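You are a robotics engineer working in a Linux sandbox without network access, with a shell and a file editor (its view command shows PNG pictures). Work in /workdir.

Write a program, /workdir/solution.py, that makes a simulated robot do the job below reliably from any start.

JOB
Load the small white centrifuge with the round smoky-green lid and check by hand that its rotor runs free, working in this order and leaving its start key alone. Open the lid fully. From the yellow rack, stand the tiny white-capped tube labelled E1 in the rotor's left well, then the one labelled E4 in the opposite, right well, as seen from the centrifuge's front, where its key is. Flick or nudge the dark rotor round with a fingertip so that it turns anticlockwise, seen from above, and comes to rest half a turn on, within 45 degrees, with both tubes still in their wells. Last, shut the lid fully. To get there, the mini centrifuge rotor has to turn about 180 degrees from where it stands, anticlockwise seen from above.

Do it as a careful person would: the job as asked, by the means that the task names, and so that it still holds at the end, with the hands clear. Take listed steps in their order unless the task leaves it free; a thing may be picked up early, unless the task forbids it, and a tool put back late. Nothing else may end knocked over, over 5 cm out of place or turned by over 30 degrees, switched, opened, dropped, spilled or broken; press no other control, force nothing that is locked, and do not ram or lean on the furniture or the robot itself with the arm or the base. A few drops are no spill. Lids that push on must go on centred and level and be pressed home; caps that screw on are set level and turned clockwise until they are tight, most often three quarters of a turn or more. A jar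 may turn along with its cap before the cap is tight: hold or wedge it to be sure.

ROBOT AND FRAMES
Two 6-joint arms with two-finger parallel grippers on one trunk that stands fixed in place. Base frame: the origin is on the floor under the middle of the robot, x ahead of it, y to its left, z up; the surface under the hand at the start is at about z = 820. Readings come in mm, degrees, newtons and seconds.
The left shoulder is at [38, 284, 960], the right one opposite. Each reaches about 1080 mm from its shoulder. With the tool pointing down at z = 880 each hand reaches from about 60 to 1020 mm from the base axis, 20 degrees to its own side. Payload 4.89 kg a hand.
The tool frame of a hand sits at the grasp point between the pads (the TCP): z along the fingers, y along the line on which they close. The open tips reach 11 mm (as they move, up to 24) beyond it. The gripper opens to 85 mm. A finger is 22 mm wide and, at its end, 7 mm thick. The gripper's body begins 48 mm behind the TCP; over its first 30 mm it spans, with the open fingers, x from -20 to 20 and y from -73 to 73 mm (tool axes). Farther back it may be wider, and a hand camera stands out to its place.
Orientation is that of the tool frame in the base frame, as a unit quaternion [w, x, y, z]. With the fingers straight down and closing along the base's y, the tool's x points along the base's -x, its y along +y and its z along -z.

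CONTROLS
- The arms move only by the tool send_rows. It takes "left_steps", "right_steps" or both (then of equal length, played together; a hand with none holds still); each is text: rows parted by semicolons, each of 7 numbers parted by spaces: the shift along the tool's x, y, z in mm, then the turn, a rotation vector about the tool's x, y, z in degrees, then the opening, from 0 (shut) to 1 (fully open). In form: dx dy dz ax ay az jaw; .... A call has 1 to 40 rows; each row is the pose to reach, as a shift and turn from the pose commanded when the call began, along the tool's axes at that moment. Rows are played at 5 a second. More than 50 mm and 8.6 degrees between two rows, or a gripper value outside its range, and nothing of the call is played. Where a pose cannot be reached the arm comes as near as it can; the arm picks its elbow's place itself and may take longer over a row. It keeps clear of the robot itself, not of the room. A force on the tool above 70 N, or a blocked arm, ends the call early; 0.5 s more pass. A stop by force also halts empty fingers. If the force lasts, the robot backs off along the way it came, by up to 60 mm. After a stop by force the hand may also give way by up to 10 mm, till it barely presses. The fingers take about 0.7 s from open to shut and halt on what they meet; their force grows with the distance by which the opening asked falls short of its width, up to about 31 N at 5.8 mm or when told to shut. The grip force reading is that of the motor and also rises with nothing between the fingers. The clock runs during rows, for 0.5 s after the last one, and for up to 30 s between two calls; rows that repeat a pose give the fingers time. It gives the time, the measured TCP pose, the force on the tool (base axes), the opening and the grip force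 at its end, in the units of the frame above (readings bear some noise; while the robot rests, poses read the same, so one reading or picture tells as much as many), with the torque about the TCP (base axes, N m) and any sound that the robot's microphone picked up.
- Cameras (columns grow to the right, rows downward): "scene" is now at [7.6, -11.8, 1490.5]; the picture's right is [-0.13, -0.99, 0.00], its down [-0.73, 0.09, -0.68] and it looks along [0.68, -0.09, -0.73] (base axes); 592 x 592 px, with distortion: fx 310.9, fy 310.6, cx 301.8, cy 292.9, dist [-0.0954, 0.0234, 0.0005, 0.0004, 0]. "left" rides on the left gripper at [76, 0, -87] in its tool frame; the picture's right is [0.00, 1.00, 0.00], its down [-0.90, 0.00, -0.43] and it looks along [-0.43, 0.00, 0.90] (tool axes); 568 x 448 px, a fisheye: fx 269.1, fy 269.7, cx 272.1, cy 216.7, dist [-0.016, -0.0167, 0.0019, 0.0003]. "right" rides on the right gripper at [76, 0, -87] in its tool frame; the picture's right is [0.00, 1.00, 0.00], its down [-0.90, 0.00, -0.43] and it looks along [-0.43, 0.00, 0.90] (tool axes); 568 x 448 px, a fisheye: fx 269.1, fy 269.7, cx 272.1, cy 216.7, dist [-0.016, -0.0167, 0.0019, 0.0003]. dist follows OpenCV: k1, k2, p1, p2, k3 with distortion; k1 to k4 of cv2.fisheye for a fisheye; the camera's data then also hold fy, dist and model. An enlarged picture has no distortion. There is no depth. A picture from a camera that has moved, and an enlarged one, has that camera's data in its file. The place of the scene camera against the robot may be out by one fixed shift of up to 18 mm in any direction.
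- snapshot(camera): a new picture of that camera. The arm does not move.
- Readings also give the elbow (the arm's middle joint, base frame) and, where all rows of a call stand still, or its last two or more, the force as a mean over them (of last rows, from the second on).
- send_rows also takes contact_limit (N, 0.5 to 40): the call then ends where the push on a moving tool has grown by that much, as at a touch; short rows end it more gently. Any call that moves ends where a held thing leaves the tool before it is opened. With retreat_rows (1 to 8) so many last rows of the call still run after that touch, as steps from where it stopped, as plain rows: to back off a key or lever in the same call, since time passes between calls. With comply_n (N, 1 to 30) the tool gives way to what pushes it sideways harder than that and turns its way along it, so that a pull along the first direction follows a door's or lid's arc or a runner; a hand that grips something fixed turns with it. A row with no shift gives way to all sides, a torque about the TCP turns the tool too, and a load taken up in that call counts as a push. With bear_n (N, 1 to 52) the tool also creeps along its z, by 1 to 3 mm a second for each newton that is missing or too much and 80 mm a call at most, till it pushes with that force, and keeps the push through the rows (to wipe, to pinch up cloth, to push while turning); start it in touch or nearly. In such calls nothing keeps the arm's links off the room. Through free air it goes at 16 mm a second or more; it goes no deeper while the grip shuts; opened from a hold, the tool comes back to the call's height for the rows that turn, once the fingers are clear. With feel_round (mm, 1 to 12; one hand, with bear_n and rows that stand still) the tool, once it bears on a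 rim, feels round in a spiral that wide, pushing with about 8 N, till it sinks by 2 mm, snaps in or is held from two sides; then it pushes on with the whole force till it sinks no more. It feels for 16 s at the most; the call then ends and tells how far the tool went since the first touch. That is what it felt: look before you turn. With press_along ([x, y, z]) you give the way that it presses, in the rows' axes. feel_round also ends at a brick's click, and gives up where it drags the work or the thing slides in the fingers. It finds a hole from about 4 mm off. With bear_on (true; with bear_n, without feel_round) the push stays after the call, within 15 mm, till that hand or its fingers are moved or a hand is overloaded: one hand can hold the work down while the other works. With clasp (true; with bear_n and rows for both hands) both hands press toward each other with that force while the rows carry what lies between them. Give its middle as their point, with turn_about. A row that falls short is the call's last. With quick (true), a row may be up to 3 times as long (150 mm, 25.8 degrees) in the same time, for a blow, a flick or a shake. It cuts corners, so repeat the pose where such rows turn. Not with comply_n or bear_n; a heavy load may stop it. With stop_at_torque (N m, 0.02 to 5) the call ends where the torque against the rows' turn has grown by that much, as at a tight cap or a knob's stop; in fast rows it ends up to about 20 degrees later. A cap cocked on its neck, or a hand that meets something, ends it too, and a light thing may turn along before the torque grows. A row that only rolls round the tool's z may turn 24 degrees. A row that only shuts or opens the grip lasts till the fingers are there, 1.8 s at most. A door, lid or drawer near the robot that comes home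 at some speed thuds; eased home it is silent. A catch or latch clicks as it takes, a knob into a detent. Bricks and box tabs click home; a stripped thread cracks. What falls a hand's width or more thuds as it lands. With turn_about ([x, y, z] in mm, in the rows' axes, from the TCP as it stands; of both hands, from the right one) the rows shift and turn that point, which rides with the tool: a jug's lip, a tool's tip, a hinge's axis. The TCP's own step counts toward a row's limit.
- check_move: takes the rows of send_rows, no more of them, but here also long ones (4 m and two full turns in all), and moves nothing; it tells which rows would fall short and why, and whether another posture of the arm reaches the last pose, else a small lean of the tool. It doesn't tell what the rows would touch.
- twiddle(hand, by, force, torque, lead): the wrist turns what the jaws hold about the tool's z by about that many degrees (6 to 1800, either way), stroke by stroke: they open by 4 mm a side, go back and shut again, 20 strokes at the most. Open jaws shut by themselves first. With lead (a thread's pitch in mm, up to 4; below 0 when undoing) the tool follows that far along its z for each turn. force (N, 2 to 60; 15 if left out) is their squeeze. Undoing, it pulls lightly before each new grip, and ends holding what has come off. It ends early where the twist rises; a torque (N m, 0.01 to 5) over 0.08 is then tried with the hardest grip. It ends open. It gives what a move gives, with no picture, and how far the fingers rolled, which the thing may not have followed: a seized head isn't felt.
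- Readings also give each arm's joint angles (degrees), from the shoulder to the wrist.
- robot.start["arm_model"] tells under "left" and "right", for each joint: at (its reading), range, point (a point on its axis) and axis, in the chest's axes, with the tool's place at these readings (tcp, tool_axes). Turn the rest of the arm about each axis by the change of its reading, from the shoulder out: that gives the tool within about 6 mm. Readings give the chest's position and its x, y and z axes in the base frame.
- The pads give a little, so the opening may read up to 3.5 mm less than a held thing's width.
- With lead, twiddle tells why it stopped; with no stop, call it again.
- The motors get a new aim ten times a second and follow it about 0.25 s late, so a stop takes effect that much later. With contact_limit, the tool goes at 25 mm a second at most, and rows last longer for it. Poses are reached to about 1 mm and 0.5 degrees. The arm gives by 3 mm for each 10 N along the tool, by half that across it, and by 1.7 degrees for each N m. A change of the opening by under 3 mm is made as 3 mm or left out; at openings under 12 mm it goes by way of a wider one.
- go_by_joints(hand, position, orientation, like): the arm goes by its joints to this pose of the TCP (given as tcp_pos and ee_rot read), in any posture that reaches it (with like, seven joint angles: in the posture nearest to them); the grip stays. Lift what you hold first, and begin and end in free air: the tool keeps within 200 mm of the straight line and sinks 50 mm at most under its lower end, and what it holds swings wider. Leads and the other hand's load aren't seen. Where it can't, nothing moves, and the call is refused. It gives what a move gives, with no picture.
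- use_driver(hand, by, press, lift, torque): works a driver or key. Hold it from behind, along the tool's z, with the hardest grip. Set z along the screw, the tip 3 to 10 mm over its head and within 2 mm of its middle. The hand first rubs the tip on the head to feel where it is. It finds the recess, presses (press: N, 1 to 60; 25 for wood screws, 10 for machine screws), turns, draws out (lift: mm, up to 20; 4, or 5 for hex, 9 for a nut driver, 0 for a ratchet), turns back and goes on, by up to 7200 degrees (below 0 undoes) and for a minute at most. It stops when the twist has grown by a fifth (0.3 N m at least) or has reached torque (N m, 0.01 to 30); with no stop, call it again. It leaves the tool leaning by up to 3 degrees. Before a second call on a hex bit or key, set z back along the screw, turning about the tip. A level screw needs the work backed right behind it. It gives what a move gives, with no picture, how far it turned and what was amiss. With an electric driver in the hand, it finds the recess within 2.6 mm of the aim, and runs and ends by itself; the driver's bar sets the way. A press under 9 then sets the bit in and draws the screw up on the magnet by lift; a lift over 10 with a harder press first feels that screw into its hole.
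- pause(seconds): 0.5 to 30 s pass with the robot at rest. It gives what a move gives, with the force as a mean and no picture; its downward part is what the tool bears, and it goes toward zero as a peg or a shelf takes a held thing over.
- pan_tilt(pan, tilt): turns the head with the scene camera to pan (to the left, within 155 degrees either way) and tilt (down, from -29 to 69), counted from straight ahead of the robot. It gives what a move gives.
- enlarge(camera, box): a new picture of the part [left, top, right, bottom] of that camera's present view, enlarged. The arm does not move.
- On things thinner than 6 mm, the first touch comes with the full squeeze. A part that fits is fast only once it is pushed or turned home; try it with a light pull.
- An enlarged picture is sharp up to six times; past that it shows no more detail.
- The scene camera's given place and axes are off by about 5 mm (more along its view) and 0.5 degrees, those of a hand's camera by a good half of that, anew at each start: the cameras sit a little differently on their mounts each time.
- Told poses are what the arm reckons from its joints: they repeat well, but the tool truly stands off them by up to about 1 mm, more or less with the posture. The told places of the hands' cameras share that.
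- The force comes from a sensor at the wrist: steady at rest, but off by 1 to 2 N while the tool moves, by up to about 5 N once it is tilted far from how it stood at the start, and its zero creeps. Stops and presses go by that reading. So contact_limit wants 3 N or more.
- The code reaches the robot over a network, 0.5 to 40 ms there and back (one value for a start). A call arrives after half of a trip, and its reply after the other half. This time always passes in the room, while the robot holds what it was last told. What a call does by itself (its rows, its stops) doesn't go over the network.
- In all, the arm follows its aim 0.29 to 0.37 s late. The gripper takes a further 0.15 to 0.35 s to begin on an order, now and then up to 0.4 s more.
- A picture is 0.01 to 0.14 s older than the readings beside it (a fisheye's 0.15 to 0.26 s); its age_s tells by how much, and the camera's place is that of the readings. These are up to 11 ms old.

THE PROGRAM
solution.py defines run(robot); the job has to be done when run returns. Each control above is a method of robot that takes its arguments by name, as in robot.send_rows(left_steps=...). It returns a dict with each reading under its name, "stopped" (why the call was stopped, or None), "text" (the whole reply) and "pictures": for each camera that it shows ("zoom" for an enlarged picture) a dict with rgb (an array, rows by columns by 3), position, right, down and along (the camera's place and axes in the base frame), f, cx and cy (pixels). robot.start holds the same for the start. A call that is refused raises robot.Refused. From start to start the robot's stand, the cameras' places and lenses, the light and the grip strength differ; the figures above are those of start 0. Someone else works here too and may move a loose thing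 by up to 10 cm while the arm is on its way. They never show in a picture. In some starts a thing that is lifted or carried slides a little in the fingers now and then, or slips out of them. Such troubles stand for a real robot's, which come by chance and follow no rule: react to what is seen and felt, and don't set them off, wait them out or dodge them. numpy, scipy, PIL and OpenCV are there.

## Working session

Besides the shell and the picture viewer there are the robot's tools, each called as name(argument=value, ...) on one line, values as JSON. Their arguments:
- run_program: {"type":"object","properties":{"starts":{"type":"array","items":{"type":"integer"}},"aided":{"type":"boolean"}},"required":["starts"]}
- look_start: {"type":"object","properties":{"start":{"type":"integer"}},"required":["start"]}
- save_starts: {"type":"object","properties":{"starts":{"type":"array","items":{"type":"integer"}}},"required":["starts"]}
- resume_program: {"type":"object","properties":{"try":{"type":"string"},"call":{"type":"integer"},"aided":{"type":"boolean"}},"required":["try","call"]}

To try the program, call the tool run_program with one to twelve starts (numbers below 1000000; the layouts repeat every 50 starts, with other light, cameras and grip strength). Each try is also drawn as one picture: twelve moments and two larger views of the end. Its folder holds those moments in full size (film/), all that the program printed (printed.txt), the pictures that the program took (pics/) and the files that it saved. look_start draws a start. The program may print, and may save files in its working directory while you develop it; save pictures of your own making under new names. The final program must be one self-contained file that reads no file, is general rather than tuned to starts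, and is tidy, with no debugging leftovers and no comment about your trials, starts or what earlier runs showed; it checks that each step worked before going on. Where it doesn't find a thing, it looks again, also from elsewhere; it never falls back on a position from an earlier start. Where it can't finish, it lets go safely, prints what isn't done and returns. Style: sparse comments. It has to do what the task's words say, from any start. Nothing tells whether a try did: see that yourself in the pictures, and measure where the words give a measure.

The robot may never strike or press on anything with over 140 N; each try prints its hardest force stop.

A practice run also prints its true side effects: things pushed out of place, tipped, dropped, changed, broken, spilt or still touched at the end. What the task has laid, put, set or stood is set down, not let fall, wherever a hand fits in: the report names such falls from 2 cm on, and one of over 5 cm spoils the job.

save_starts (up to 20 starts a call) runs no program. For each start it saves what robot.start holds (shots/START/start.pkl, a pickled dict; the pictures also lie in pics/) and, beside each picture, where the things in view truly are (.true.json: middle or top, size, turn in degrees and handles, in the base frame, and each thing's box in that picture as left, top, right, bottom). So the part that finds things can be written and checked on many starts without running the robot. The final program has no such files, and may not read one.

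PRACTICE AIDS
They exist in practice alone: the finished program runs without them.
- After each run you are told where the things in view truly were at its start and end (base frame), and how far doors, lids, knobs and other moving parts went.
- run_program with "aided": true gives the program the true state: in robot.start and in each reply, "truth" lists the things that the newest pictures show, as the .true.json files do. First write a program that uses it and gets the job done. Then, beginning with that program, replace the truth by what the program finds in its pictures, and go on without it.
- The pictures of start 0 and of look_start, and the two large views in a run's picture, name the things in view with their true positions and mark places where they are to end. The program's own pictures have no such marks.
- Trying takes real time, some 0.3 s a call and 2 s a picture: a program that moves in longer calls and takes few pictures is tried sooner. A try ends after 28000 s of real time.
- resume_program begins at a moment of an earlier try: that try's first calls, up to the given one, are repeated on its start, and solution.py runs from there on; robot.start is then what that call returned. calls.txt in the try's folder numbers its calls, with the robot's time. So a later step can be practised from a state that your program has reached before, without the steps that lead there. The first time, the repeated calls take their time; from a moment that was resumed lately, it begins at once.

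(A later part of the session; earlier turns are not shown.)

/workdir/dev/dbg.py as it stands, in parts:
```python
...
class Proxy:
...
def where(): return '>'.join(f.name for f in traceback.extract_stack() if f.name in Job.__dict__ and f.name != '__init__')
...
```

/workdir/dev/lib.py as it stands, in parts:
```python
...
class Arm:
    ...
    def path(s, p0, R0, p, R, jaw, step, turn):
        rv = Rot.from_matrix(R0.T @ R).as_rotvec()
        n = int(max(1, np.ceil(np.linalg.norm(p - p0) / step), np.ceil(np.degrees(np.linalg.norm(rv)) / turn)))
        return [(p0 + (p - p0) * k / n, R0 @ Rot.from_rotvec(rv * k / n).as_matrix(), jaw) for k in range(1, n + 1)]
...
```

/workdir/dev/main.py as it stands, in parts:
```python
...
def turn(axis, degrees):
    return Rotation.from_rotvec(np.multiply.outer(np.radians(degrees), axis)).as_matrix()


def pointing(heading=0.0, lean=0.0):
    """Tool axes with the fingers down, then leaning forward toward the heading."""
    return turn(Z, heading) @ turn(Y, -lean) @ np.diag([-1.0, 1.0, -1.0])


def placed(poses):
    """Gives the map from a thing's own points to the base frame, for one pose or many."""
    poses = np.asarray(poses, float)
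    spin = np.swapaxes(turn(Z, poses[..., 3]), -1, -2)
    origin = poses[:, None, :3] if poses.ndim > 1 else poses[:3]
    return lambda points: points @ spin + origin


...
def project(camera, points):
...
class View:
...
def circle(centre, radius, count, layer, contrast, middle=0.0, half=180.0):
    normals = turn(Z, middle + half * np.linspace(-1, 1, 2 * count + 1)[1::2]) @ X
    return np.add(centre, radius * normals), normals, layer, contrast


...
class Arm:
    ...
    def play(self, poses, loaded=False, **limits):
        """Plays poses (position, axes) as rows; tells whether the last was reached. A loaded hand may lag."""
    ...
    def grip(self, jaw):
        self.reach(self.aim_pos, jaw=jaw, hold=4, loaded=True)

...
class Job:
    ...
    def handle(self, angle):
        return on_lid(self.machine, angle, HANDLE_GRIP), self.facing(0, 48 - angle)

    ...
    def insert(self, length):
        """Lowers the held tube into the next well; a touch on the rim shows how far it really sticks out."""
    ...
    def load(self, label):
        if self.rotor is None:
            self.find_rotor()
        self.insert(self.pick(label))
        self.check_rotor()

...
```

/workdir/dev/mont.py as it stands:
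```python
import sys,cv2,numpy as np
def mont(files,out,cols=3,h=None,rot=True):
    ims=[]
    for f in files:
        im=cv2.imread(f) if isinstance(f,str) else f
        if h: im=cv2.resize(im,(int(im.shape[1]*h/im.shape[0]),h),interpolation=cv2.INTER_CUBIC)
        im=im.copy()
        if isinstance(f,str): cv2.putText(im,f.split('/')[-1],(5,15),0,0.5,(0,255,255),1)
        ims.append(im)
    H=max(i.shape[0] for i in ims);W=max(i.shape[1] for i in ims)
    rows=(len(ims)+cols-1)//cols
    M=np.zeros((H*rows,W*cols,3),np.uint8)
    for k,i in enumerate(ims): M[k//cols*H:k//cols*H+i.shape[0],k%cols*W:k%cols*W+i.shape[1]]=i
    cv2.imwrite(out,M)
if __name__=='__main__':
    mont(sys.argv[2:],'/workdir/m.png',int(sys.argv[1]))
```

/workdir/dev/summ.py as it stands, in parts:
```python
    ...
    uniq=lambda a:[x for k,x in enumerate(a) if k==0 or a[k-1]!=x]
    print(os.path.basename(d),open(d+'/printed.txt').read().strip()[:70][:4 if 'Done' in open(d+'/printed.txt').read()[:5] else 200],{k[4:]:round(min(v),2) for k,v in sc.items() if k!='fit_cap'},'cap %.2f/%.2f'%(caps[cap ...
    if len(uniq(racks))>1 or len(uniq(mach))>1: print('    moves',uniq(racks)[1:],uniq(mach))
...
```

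```bash
cd /workdir; cut -c1-230 runs/016_start18/log.txt; sed -i 's/(max(sh),min(sh)) if sh/(float(max(sh)),float(min(sh))) if sh/' dev/summ.py; python dev/summ.py runs/016_start* | cut -c1-260
```

```text
#1 l find_machine 6 to [ 430.  330. 1200.] err [-0.4 -0.4 -0.1] f [-0.6  0.1  0.3] o 85.1 t 1.9  
#2 r find_machine 8 to [ 430. -330. 1200.] err [-0.3  0.  -0.2] f [ 0.4 -0.4 -0.8] o 85.1 t 4.2  
#4 PIC open_lid>find_machine>scene_views {'lid': ([761.0, 50.0], -0.0)} [([610.0, 91.0, 849.0], 0), ([610.0, 29.0, 849.0], 0)]
#5 l survey 17 to [ 764.   60. 1032.] err [ 0.8  1.2 -0.6] f [-0.4  0.2  0.3] o 85.1 t 9.6  
#6 PIC open_lid>find_machine>survey>survey {'lid': ([761.0, 50.0], -0.0), 'mini centrifuge': ([758.0, 50.0], -90.0), 'micro tube rack': ([620.0, 60.0], -90.0)} [([610.0, 91.0, 849.0], 0), ([610.0, 29.0, 849.0], 0)]
    fit_machine [765.45  50.45 822.1   -0.17] 0.77454686
#7 l survey 19 to [ 764.   60. 1032.] err [0.6 0.3 0.7] f [0.3 0.5 0.2] o 85.1 t 14.2  
#8 PIC open_lid>find_machine>survey>survey {'lid': ([761.0, 50.0], -0.0), 'mini centrifuge': ([758.0, 50.0], -90.0), 'micro tube rack': ([620.0, 60.0], -90.0)} [([610.0, 91.0, 849.0], 0), ([610.0, 29.0, 849.0], 0)]
    fit_machine [765.39  48.46 822.71  -0.39] 0.74398685
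#9 l survey 10 to [ 764.   60. 1032.] err [0.1 0.2 0.2] f [0.1 0.3 0.2] o 85.1 t 16.9  
#10 PIC open_lid>find_machine>survey>survey {'lid': ([761.0, 50.0], -0.0), 'mini centrifuge': ([758.0, 50.0], -90.0), 'micro tube rack': ([620.0, 60.0], -90.0)} [([610.0, 91.0, 849.0], 0), ([610.0, 29.0, 849.0], 0)]
    fit_machine [765.92  50.   823.07  -0.18] 0.8348989
    SURVEY [764.83  49.59 820.    -0.18] [ 1.13 -0.08  2.63]
#11 r hold_down 13 to [ 612.8  -93.2 1018.4] err [ 0.1  0.2 -0.1] f [ 1.1  0.4 -0.4] o 0.0 t 20.3  
#12 PIC open_lid>hold_down>machine_stayed {'lid': ([761.0, 50.0], -0.0), 'mini centrifuge': ([758.0, 50.0], -90.0), 'micro tube rack': ([620.0, 60.0], -90.0)} [([610.0, 91.0, 849.0], 0), ([610.0, 29.0, 849.0], 0)]
    fit_machine [764.88  49.73 820.59  -0.24] 0.83149093
#13 r hold_down 8 to [672.8  -8.2 910.4] err [-0.4 -0.8  0.4] f [ 2.  -0.3 -2.5] o 0.0 t 27.3  
#14 PIC open_lid>hold_down>machine_stayed {'lid': ([761.0, 50.0], -0.0), 'mini centrifuge': ([758.0, 50.0], -90.0), 'micro tube rack': ([620.0, 60.0], -90.0)} [([610.0, 91.0, 849.0], 0), ([610.0, 29.0, 849.0], 0)]
    fit_machine [764.63  49.83 820.45  -0.34] 0.7903082
#15 r hold_down 12 to [672.8  -3.2 880.4] err [ 0.3 -1.   8. ] f [ 2.2 -0.3 -1.9] o 0.0 t 30.0 SHORT stopped in row 11 (right hand): the force on the tool changed by as much as was asked; the commanded pose now 
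#16 r hold_down 8 to [673.1  -4.2 876.4] err [-0.3 -0.3 11.8] f [ 0.3  0.5 24.1] o 0.0 t 32.3  
#17 l unlatch 8 to [677.   49.9 998.8] err [0.1 0.1 0.1] f [-0.2  1.1  0.2] o 85.1 t 35.5  
#18 l unlatch 5 to [717.8  49.7 962. ] err [0.2 0.3 0. ] f [-1.1  1.4  0.9] o 85.1 t 38.6  
#19 l unlatch 5 to [717.9  49.9 962. ] err [-0.1 -0.4 -0.2] f [-3.3  1.9  0.7] o 52.9 t 40.8  
#20 l unlatch 20 to [729.9  49.7 993.3] err [-3.3  0.5 -7.9] f [-0.4  1.   0.5] o 0.0 t 45.0 SHORT stopped in row 16 (left hand): the held thing left the tool; the commanded pose is now the measured one
#21 l unlatch 5 to [726.6  50.2 985.4] err [-0.7 -0.2  0.7] f [-0.5  0.9  0.2] o 85.1 t 48.4  
#22 l unlatch 3 to [ 703.8   50.2 1015.8] err [-0.3 -0.1  1.1] f [-0.3  1.5  0.3] o 85.1 t 49.9  
#23 r lift_helper 3 to [673.1 -12.2 916.4] err [-0.1 -1.9 11.3] f [ 2.4 -0.2 -3. ] o 0.0 t 51.1 SHORT 
#24 r lift_helper 8 to [ 613.  -104.1 1027.7] err [ 0.3 -0.5  0.6] f [ 1.1  0.  -1.2] o 0.0 t 53.4  
#25 r lift_helper 13 to [ 430. -330. 1200.] err [-0.6  0.7  0. ] f [ 0.7  0.1 -0.4] o 0.0 t 56.7  
#26 l open_lid 4 to [ 664.8   49.9 1082. ] err [-0.2  0.4  0.3] f [ 0.   0.8 -0.2] o 85.1 t 58.2  
#27 l open_lid 8 to [650.3  49.9 997.4] err [ 0.1 -0.1  0.3] f [-0.9  1.6  1.3] o 0.0 t 60.5  
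#28 PIC open_lid>lid_angle {'lid': ([762.0, 50.0], -0.0), 'mini centrifuge': ([758.0, 50.0], -90.0), 'micro tube rack': ([620.0, 60.0], -90.0)} [([610.0, 91.0, 849.0], 0), ([610.0, 29.0, 849.0], 0)]
    fit_lid -1.25 0.14080867
#29 l clear 4 to [ 592.4   50.5 1013. ] err [ 0.2  0.1 -0.1] f [-0.7  1.4  0.8] o 0.0 t 62.0  
#30 l clear 14 to [ 430.  330. 1200.] err [-0.8 -1.6  1.6] f [-0.1  0.  -0.1] o 0.0 t 65.5  
#31 r clear 3 to [ 429.6 -329.6 1260. ] err [ 0.2  0.2 -0.2] f [ 0.4  0.2 -0.3] o 0.0 t 66.8  
#32 r clear 3 to [ 430. -330. 1200.] err [ 0.  -0.1 -0.2] f [0.2 0.6 0.2] o 0.0 t 68.0  
016_start10 Done {'machine': 0.78, 'lid': 0.4, 'rotor': 0.8, 'rack': 0.76, 'foot': 0.97} cap 0.33/0.70 lid ['37.8', '101.0', '44.07', '-1.17'] ins ['2.8', '3.'] shut (19.5, -0.6) labels ['E4', 'E1', 'E4']
016_start11 Done {'machine': 0.71, 'lid': 0.38, 'rotor': 0.72, 'rack': 0.74, 'foot': 0.94} cap 0.35/0.66 lid ['38.7', '100.7', '44.30', '-0.72'] ins ['2.9', '3.'] shut (5.2, -0.2) labels ['E4', 'E1', 'E4']
016_start12 Done {'machine': 0.72, 'lid': 0.39, 'rotor': 0.74, 'rack': 0.74, 'foot': 0.95} cap 0.37/0.68 lid ['37.72', '100.5', '44.15', '-1.17'] ins ['3.1', '2.8'] shut (19.7, -0.2) labels ['E4', 'E1', 'E4']
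     #19 unlatch [ 1.9 -6.8  2.2]
016_start13 Done {'machine': 0.73, 'lid': 0.33, 'rotor': 0.74, 'rack': 0.74, 'foot': 0.95} cap 0.32/0.68 lid ['39.4', '100.8', '44.3', '-0.57'] ins ['3.3', '3.2'] shut (14.6, -1.4) labels ['E4', 'E1', 'E4']
016_start14 Done {'machine': 0.77, 'lid': 0.32, 'rotor': 0.74, 'rack': 0.77, 'foot': 0.94} cap 0.32/0.69 lid ['39.5', '100.4', '43.92', '-1.09'] ins ['3.', '3.1'] shut (9.0, -0.5) labels ['E4', 'E1', 'E4']
016_start15 Done {'machine': 0.74, 'lid': 0.36, 'rotor': 0.74, 'rack': 0.74, 'foot': 0.95} cap 0.37/0.64 lid ['38.2', '100.5', '44.0', '-1.17'] ins ['2.9', '2.9'] shut (10.9, -1.5) labels ['E4', 'E1', 'E4']
016_start16 Done {'machine': 0.79, 'lid': 0.4, 'rotor': 0.76, 'rack': 0.75, 'foot': 0.95} cap 0.28/0.69 lid ['38.07', '100.6', '43.77', '-1.17'] ins ['3.1', '2.6'] shut (7.7, -3.0) labels ['E4', 'E1', 'E4']
016_start17 Done {'machine': 0.71, 'lid': 0.37, 'rotor': 0.74, 'rack': 0.73, 'foot': 0.95} cap 0.33/0.69 lid ['38.72', '100.8', '44.22', '-0.87'] ins ['3.2', '3.2'] shut (14.6, -0.3) labels ['E4', 'E1', 'E4']
016_start18 Stopped because the lid is not to be seen. Not done: open the lid; sta {'machine': 0.74, 'lid': 0.14} cap 0.00/1.00 lid ['-1.25'] ins [] shut  labels []
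     #20 l unlatch 20 to [729.9  49.7 993.3] err [-3.3  0.5 -7.9] f [-0.4  1.   0.5] o 0.0 t 45.0 SHORT stopped in row 16 (left hand): the held thing left the tool; the comman
     #23 r lift_helper 3 to [673.1 -12.2 916.4] err [-0.1 -1.9 11.3] f [ 2.4 -0.2 -3. ] o 0.0 t 51.1 SHORT 
016_start19 Done {'machine': 0.73, 'lid': 0.35, 'rotor': 0.75, 'rack': 0.72, 'foot': 0.94} cap 0.30/0.69 lid ['39.05', '100.4', '43.55', '-1.17'] ins ['2.7', '3.1'] shut (22.2, -0.2) labels ['E4', 'E1', 'E4']
016_start20 Done {'machine': 0.73, 'lid': 0.36, 'rotor': 0.74, 'rack': 0.69, 'foot': 0.93} cap 0.37/0.63 lid ['38.22', '100.7', '44.0', '-0.72'] ins ['3.1', '3.1'] shut (8.7, -0.6) labels ['E4', 'E1', 'E4']
016_start21 Done {'machine': 0.78, 'lid': 0.41, 'rotor': 0.76, 'rack': 0.75, 'foot': 0.96} cap 0.37/0.69 lid ['39.05', '100.3', '44.6', '-0.72'] ins ['3.', '3.'] shut (19.9, -0.4) labels ['E4', 'E1', 'E4']
     #17 unlatch [4.2 1.2 3.7]
     #18 unlatch [3.9 1.8 3.8]
     #28 open_lid [5.1 3.2 4.9]
     #30 open_lid [5.4 2.6 5.2]
     #31 open_lid [5.5 3.  4.9]
     #32 open_lid [4.3 3.  4.6]
     #33 open_lid [5.4 2.6 4.5]
```

```bash
cd /workdir; ls runs/016_start18/film runs/016_start18/pics; cat runs/016_start18/calls.txt | cut -c1-150 | sed -n 15,25p; python dev/mont.py 3 runs/016_start18/pics/012_zoom.png runs/016_start18/pics/01[58]_zoom.png runs/016_start18/pics/*_left.png; cat dev/geo.py | head -80
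```

```text
runs/016_start18/film:
00_0s.png
01_5s.png
02_5s.png
03_14s.png
04_20s.png
05_27s.png
06_41s.png
07_48s.png
08_57s.png
09_62s.png
10_68s.png
11_68s.png

runs/016_start18/pics:
000_left.json
000_left.png
000_right.json
000_right.png
000_scene.json
000_scene.png
005_scene.json
005_scene.png
007_zoom.json
007_zoom.png
010_zoom.json
010_zoom.png
012_zoom.json
012_zoom.png
015_zoom.json
015_zoom.png
018_zoom.json
018_zoom.png
036_left.json
036_left.png
15 30.0 s send_rows
16 32.3 s send_rows
17 35.5 s send_rows
18 38.6 s send_rows
19 40.8 s send_rows
20 45.0 s send_rows
21 48.4 s send_rows
22 49.9 s send_rows
23 51.1 s send_rows
24 53.4 s send_rows
25 56.7 s send_rows
from lib import *
def rays(pic, uv):
    uv=np.atleast_2d(np.asarray(uv,float))
    K=np.array([[pic['f'],0,pic['cx']],[0,pic.get('fy',pic['f']),pic['cy']],[0,0,1]])
    m=pic.get('model')
    if m=='fisheye':
        x=(uv[:,0]-pic['cx'])/pic['f'];y=(uv[:,1]-pic['cy'])/pic['fy']
        td=np.hypot(x,y)+1e-9;t=td.copy();k=pic['dist']
        for _ in range(20): t=td/(1+k[0]*t**2+k[1]*t**4+k[2]*t**6+k[3]*t**8)
        c=np.c_[x/td*np.sin(t),y/td*np.sin(t),np.cos(t)]
    else:
        xy=cv2.undistortPoints(uv[:,None],K,np.array(pic['dist']) if m=='radial' else None)[:,0]
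        c=np.c_[xy,np.ones(len(xy))]
    d=c@np.array([pic['right'],pic['down'],pic['along']])
    return d/np.linalg.norm(d,axis=1)[:,None]
def hit(pic,uv,val,ax=2):
    d=rays(pic,uv);p=np.array(pic['position'])
    return p+d*((val-p[ax])/d[:,ax])[:,None]
def tri(obs):
    A=np.zeros((3,3));b=np.zeros(3)
    for pic,uv in obs:
        d=rays(pic,uv)[0];M=np.eye(3)-np.outer(d,d);A+=M;b+=M@pic['position']
    return np.linalg.solve(A,b)
def L(f): return pickle.load(open(f,'rb'))['pic']
def ortho(pic,c,half,res,z,u=-Y,v=-X):
    g=np.arange(-half,half+1e-6,res)
    a,b=np.meshgrid(g,g)
    P=np.array([c[0],c[1],z])+a[...,None]*u+b[...,None]*v
    uv=project(pic,P.reshape(-1,3)).reshape(*a.shape,2).astype(np.float32)
    return cv2.remap(pic['rgb'],uv[...,0],uv[...,1],cv2.INTER_CUBIC)
```

View /workdir/m.png

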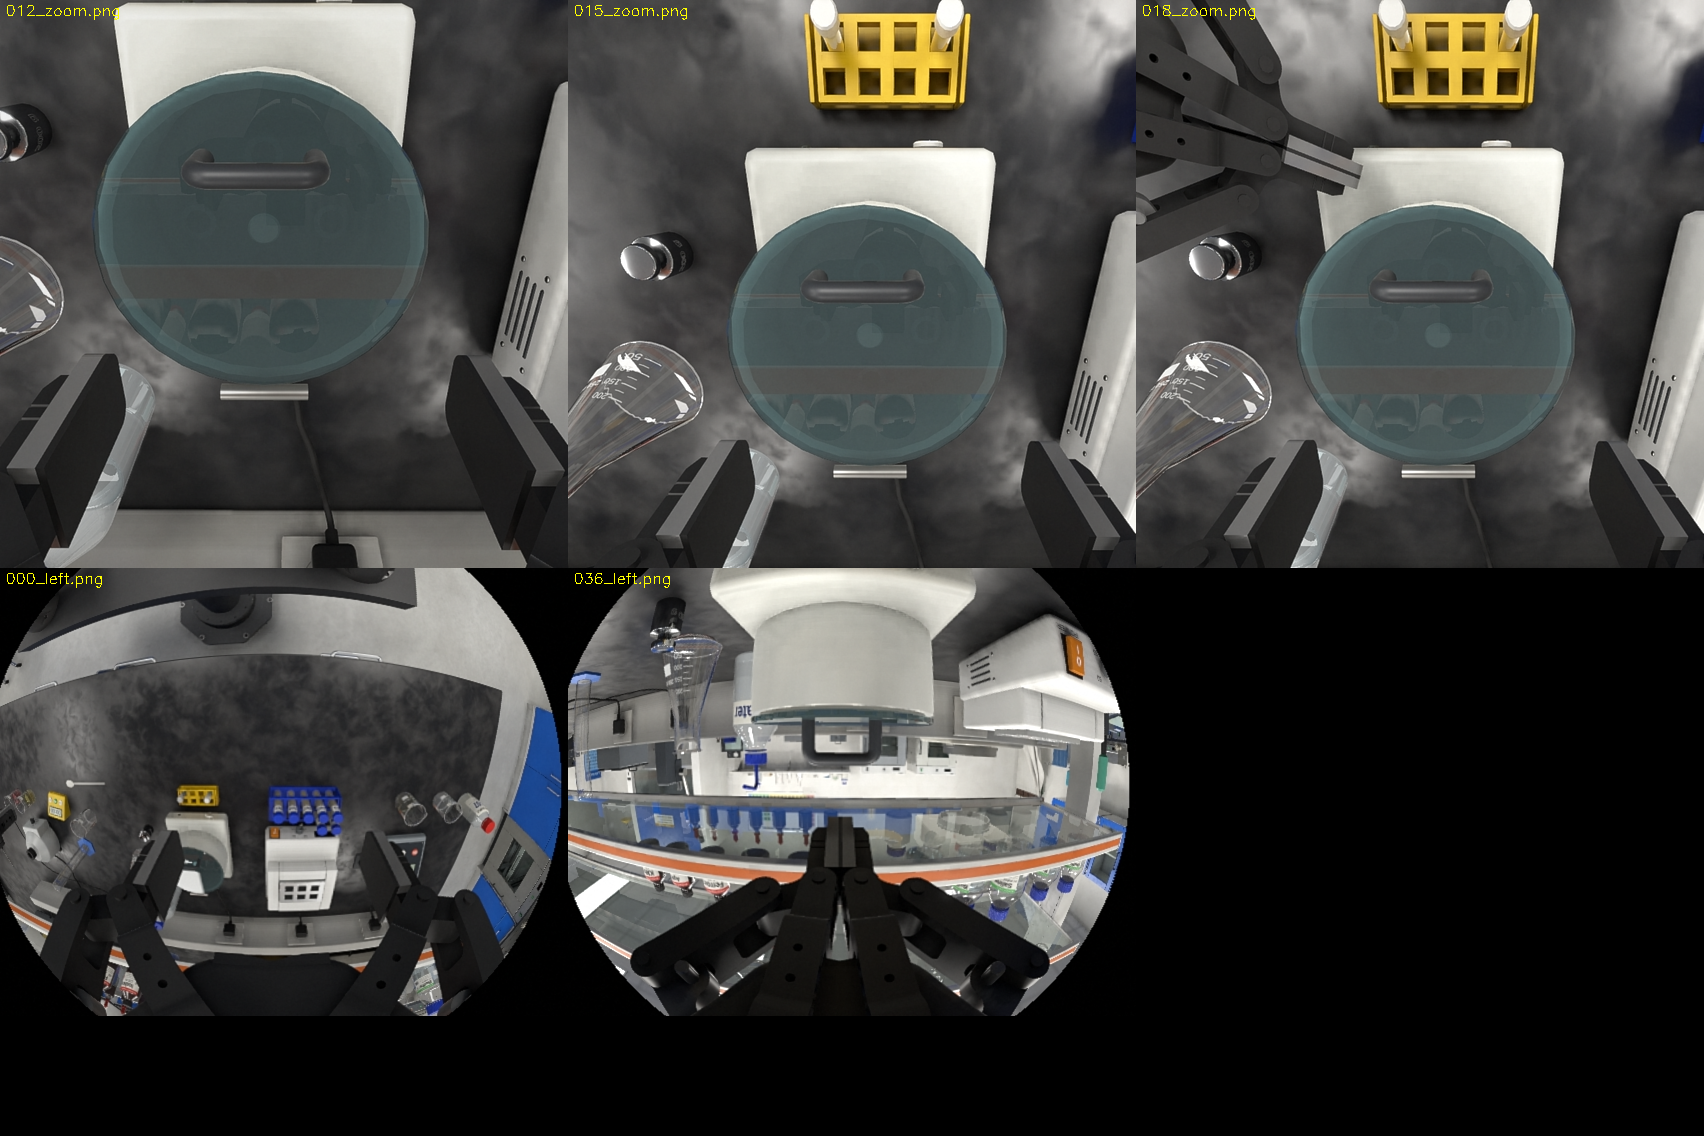

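```bash
cd /workdir; cat > dev/x1.py <<'EOF'

def resumed(robot):
    pics = {h: robot.snapshot(camera=h)['pictures'][h] for h in ('left', 'right')}
    robot.start['pictures'] = pics
    return Job(Proxy(robot))
def run(robot):
    job = resumed(robot)
    job.machine = np.array([764.83, 49.59, 820, -0.18]); h = job.hand; h.jaw = 0
    for a in np.arange(0.7, 12, 0.7):
        h.play([job.handle(a)], True); r = job.robot.last
        print('%.1f' % a, h.pos - job.handle(0)[0], h.force, h.opening, r['left_finger_force'], r['right_ft_force'])
EOF
cat dev/main.py dev/dbg.py dev/x1.py > solution.py
```

```text
(no output)
```

resume_program(try="016_start18", call=19, aided=true)

```text
start 18: the program ran to its end; ended at 56 s after 19 calls; force stops 0; side effects: none; picture: runs/017_start18/film.png
truly, at the start (base frame, mm): mini centrifuge lid middle [761.0, 50.0, 935.0], turned to -0.0 degrees (shut 0.0, open 100.0); micro tube middle [610.0, 91.0, 849.0], turned -84.0 degrees; micro tube middle [610.0, 29.0, 849.0], turned -104.0 degrees; lab spoon middle [595.0, -282.0, 822.0], turned -90.0 degrees; sample tube middle [616.0, 242.0, 879.0], turned -100.0 degrees; sample tube middle [616.0, 271.0, 879.0], turned -92.0 degrees; sample tube middle [616.0, 300.0, 879.0], turned -75.0 degrees; micro tube rack middle [620.0, 60.0, 831.0], turned -90.0 degrees
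truly, at the end (base frame, mm): mini centrifuge lid middle [761.0, 50.0, 935.0], turned to -0.0 degrees (shut 0.0, open 100.0); micro tube middle [610.0, 91.0, 849.0], turned -84.0 degrees; micro tube middle [610.0, 29.0, 849.0], turned -104.0 degrees; mini centrifuge right well top [765.0, 16.0, 872.0], turned -90.0 degrees; mini centrifuge start key middle [663.0, 85.0, 847.0], slid to -0.0 (shut 0.0, open 2.0); micro tube rack middle [620.0, 60.0, 831.0], turned -90.0 degrees; mini centrifuge middle [758.0, 50.0, 874.0], turned -90.0 degrees; test weight middle [730.0, -100.0, 843.0], turned 180.0 degrees; conical flask middle [840.0, -140.0, 890.0], turned -90.0 degrees; block heater power switch middle [694.0, 236.0, 866.0], turned to -7.0 degrees (shut -7.0, open 7.0); wash bottle cap middle [921.0, -80.0, 998.0], turned -90.0 degrees; sample tube middle [616.0, 242.0, 879.0], turned -100.0 degrees; sample tube middle [616.0, 271.0, 879.0], turned -92.0 degrees; wash bottle middle [940.0, -80.0, 901.0], turned -90.0 degrees; block heater setpoint dial middle [691.0, 292.0, 862.0], turned to 0.0 degrees (shut 0.0, open 270.0); mini centrifuge cord middle [961.0, 75.0, 839.0]
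truly, parts that move: mini centrifuge lid turns from 0 (shut) to 100 (open) degrees: -0 at the start, -0 to 0.1 on the way, -0 at the end; block heater setpoint dial turns from 0 (shut) to 270 (open) degrees: 0 at the start, 0 to 0 on the way, 0 at the end; block heater power switch turns from -7 (shut) to 7 (open) degrees: -7 at the start, -7 to -7 on the way, -7 at the end; lab timer add key slides from 0 (shut) to 2 (open) mm: -0 at the start, -0 to -0 on the way, -0 at the end; lab timer start key slides from 0 (shut) to 2 (open) mm: -0 at the start, -0 to -0 on the way, -0 at the end; lab timer clear key slides from 0 (shut) to 2 (open) mm: -0 at the start, -0 to -0 on the way, -0 at the end; mini centrifuge start key slides from 0 (shut) to 2 (open) mm: -0 at the start, -0 to -0 on the way, -0 at the end
0.7 [ 0.17 -0.34  0.1 ] [-2.  -2.5 -1.2] 52.9 23.7 [0.1, 0.4, 24.3]
1.4 [ 0.37 -0.24  0.3 ] [-2.4 -1.7 -3.9] 52.9 24.0 [0.1, 0.2, 24.7]
2.1 [ 0.57 -0.54  0.4 ] [-1.8 -3.2 -6.8] 52.9 24.4 [-0.1, 0.6, 24.6]
2.8 [ 0.77 -0.54  0.5 ] [-5. -3. -8.] 52.9 24.3 [0.2, 0.6, 24.5]
3.5 [ 1.07 -0.54  0.8 ] [ -5.2  -1.5 -10.6] 52.9 23.8 [0.1, 0.3, 24.3]
4.2 [ 1.47 -0.34  1.2 ] [ -4.9  -1.2 -14.5] 52.9 24.2 [-0.3, 0.4, 24.6]
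4.9 [ 1.77 -0.34  1.5 ] [ -4.3  -1.9 -16. ] 52.9 23.8 [-0.4, 0.6, 24.4]
5.6 [ 2.07 -0.24  1.7 ] [ -6.5  -1.7 -17.1] 52.9 23.8 [-0.1, 0.6, 24.4]
6.3 [ 2.47 -0.24  2.2 ] [ -7.   -1.9 -19.7] 52.4 23.6 [-0.1, 0.2, 24.4]
7.0 [ 3.17 -0.54  4.5 ] [ -6.2  -1.9 -18.9] 52.4 23.9 [-0.2, 0.6, 24.7]
7.7 [ 3.87 -0.44  6.  ] [ -6.4  -0.8 -18.4] 52.4 24.1 [-0.2, 0.2, 24.4]
8.4 [ 4.47 -0.64  7.6 ] [ -5.8  -1.7 -17.4] 52.4 23.7 [-0.1, 0.8, 24.5]
9.1 [ 5.47 -0.44  9.9 ] [ -4.5  -1.6 -16.5] 52.4 23.8 [0.0, 0.3, 24.6]
9.8 [ 6.27 -0.54 10.8 ] [ -3.9  -2.1 -17.5] 52.0 23.6 [0.0, 0.3, 24.5]
10.5 [ 6.77 -0.44 11.4 ] [ -4.3  -2.5 -18.2] 52.0 23.2 [0.0, 0.1, 24.5]
11.2 [ 9.67  0.86 23.5 ] [-1.1  1.1  0.4] 0.0 19.7 [2.2, -0.7, -0.1]
11.9 [ 8.97 -0.34 24.5 ] [-1.   0.9  0.5] 0.0 19.8 [2.0, -0.8, -2.0]
```

```bash
cd /workdir; cat > dev/thandle.py <<'EOF'
import sys,glob,pickle,numpy as np,cv2
sys.path.insert(0,'dev')
from main import *
ims=[]
for f,c in (('runs/016_start18/p028.pkl',0),('runs/016_start18/p010.pkl',0),('runs/016_start18/p006.pkl',0),('runs/016_start18/p008.pkl',0)):
    d=pickle.load(open(f,'rb'))
    v=View(d['pic'],d['R']@np.array([1.13,-0.08,2.63]))
    m=np.array([764.83,49.59,820,-0.18])
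    u0,v0=project(v.camera,placed(m)(np.array([-47,0,132.])))
    S=6 if 'p028' in f else 3; H=300//S
    x0,y0=int(u0-H),int(v0-H)
    im=cv2.resize(d['pic']['rgb'][y0:y0+2*H,x0:x0+2*H],None,fx=S,fy=S,interpolation=cv2.INTER_CUBIC)[:,:,::-1].copy()
    im=np.clip(im.astype(float)*1.6,0,255).astype(np.uint8)
    for p,col in [([-47,y,142],(0,0,255)) for y in (-22,-10,0,10,22)]+[([-47,y,z],(0,255,255)) for y in (-22,22) for z in (115,125,135)]+[([-47,0,z],(0,255,0)) for z in (138,146)]:
        u,w=project(v.camera,placed(m)(np.array(p,float)))
        cv2.circle(im,(int((u-x0+.5)*S),int((w-y0+.5)*S)),3,col,-1)
    ims.append(im)
cv2.imwrite('m.png',np.vstack([np.hstack(ims[:2]),np.hstack(ims[2:])]))
EOF
python dev/thandle.py; cat dev/clr.py | head -60
```

```text
from lib import *
from scipy.spatial import cKDTree
def boxpts(x0,x1,y0,y1,z0,z1,st=4):
    g=[np.linspace(a,b,max(2,int((b-a)/st)+1)) for a,b in((x0,x1),(y0,y1),(z0,z1))]
    return np.stack(np.meshgrid(*g),-1).reshape(-1,3)
def grip(openw,camw=45):
    P=[]
    for z in np.arange(24,-100,-3.):
        d=24-z
        if openw==0:
            w=np.interp(d,[0,6,7,36,44,93,124],[6,6,12,12,24,63,45]);t=11 if d<36 else 20
            P.append(boxpts(-t,t,-w,w,z,z))
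        elif z<12:
            w=np.interp(-z,[-11,20,48,78,100],[openw/2+7,openw/2+15,73,73,45]);t=11 if z>-20 else 20
            P.append(boxpts(-t,t,-w,w,z,z))
    a=np.radians(np.arange(0,360,6))
    for z in np.arange(-100,-260,-4.):
        r=37.5 if z>-150 else 48
        P.append(np.c_[r*np.cos(a),r*np.sin(a),a*0+z])
    P.append(boxpts(-53,-33,-25,25,-125,-75))
    P.append(boxpts(55,103,-camw,camw,-118,-76))
    return np.vstack(P)
if __name__=='__main__':
  GL=grip(85);GR=grip(0)
  for tip,az,tilt in [([-163,-41],65,45),([-162,-26],65,45),([-162,-35],75,45),([-162,-35],85,45),([-162,-35],75,50),([-162,-30],80,50),([-164,-30],85,50),([-164,-26],90,50),([-164,-35],90,50),([-164,-35],80,52)]:
    Ro=aim(az,tilt);po=np.array([*tip,-67])-24*Ro[:,2]+4*Z
    A=GR@Ro.T+po
    T=cKDTree(A);R0=aim(0,55);p0=np.array([-125,0,30.])
    ds=[T.query(GL@R0.T+p0-k*R0[:,2])[0].min() for k in (0,15,30,50)]
    m=A[:,2]<8
    bowl=(np.hypot(A[m,0]+80,A[m,1])-71).min()
    print(tip,az,tilt,'left',np.round(ds),'bowl %.1f'%bowl,'lowest cam z %.0f'%(932+(boxpts(55,103,-45,45,-118,-76)@Ro.T+po)[:,2].min()), 'cam xy', (np.array([103,0,-76])@Ro.T+po)[:2]+[843,50])
```

View /workdir/m.png

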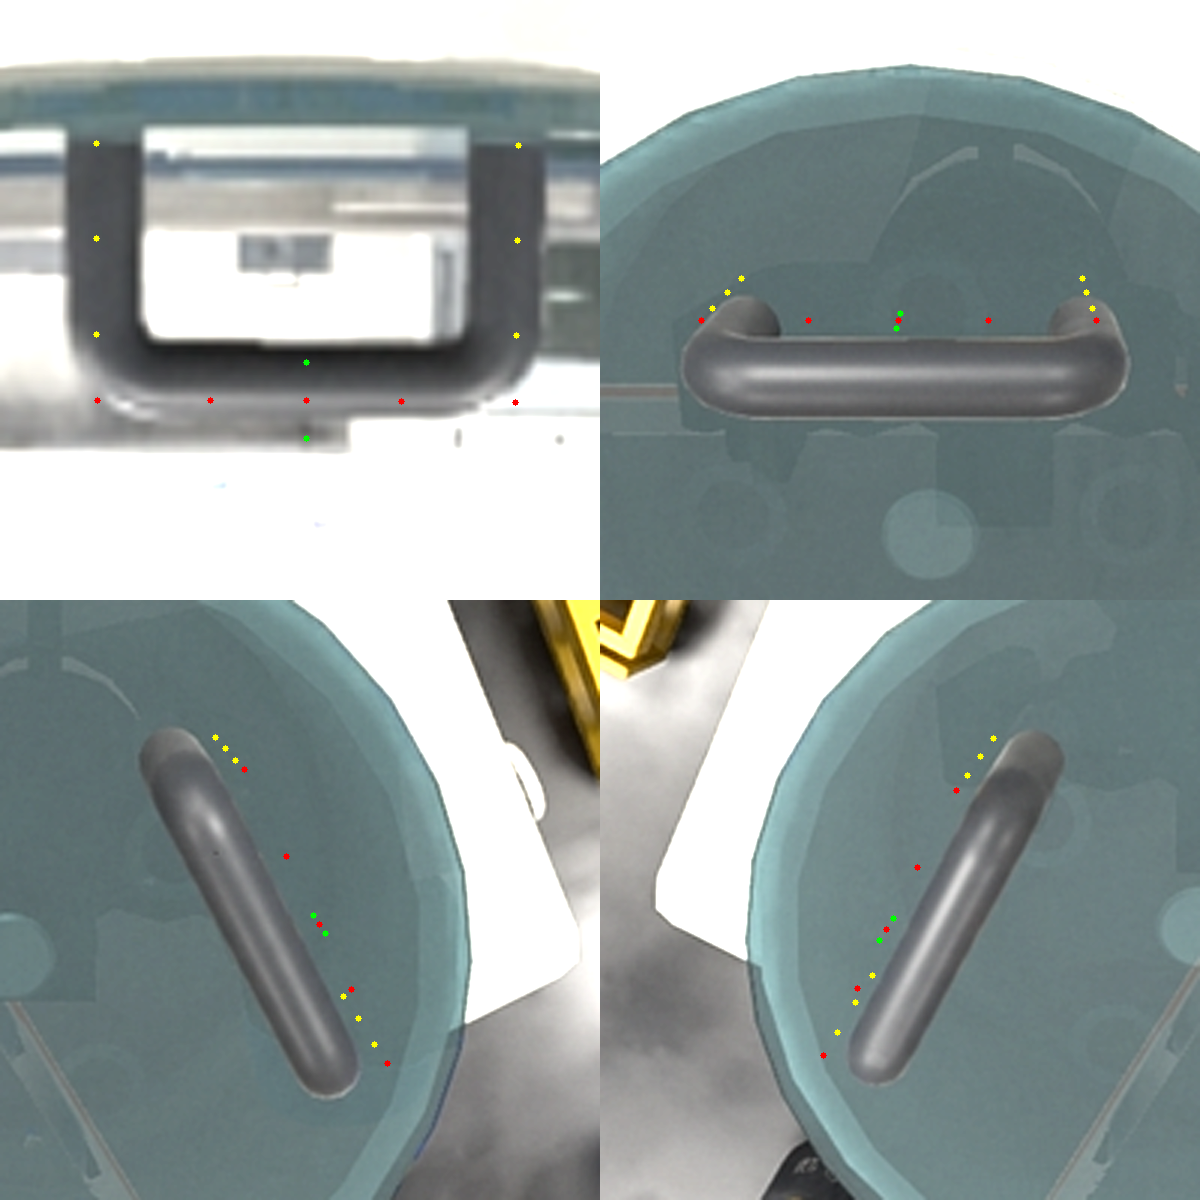

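```bash
cd /workdir; cat > dev/clr2.py <<'EOF'
import sys; sys.path.insert(0,'dev')
import numpy as np
from scipy.spatial import cKDTree
from clr import grip, boxpts
import main as M
X,Y,Z=np.eye(3)
G=grip(0); GL=G.copy(); GL[:,1]+=np.where(GL[:,2]>-70,np.sign(GL[:,1])*8.5,0)
Ro=M.pointing(68,50); po=M.LEDGE-24*Ro[:,2]+8*Z
T=cKDTree(G@Ro.T+po)
for lean in (55,62,70):
    R=M.pointing(0,lean)@M.turn(Z,90); p=np.array([-41,0,140.])-12*R[:,2]
    out=[]
    for k in (0,15,30,55):
        A=GL@R.T+p-k*R[:,2]
        m=np.hypot(A[:,0]+4,A[:,1])<72
        out.append((round(T.query(A)[0].min()),round(A[m,2].min()-115,1) if m.any() else None,round(A[:,2].min())))
    print(lean,out)
EOF
python dev/clr2.py
```

```text
55 [(18, np.float64(6.2), 121), (27, np.float64(14.8), 130), (38, np.float64(23.4), 138), (46, np.float64(58.3), 153)]
62 [(14, np.float64(5.5), 115), (24, np.float64(12.5), 122), (36, np.float64(19.6), 129), (45, np.float64(54.5), 141)]
70 [(13, np.float64(4.7), 101), (22, np.float64(9.8), 106), (31, np.float64(15.0), 111), (43, None, 119)]
```

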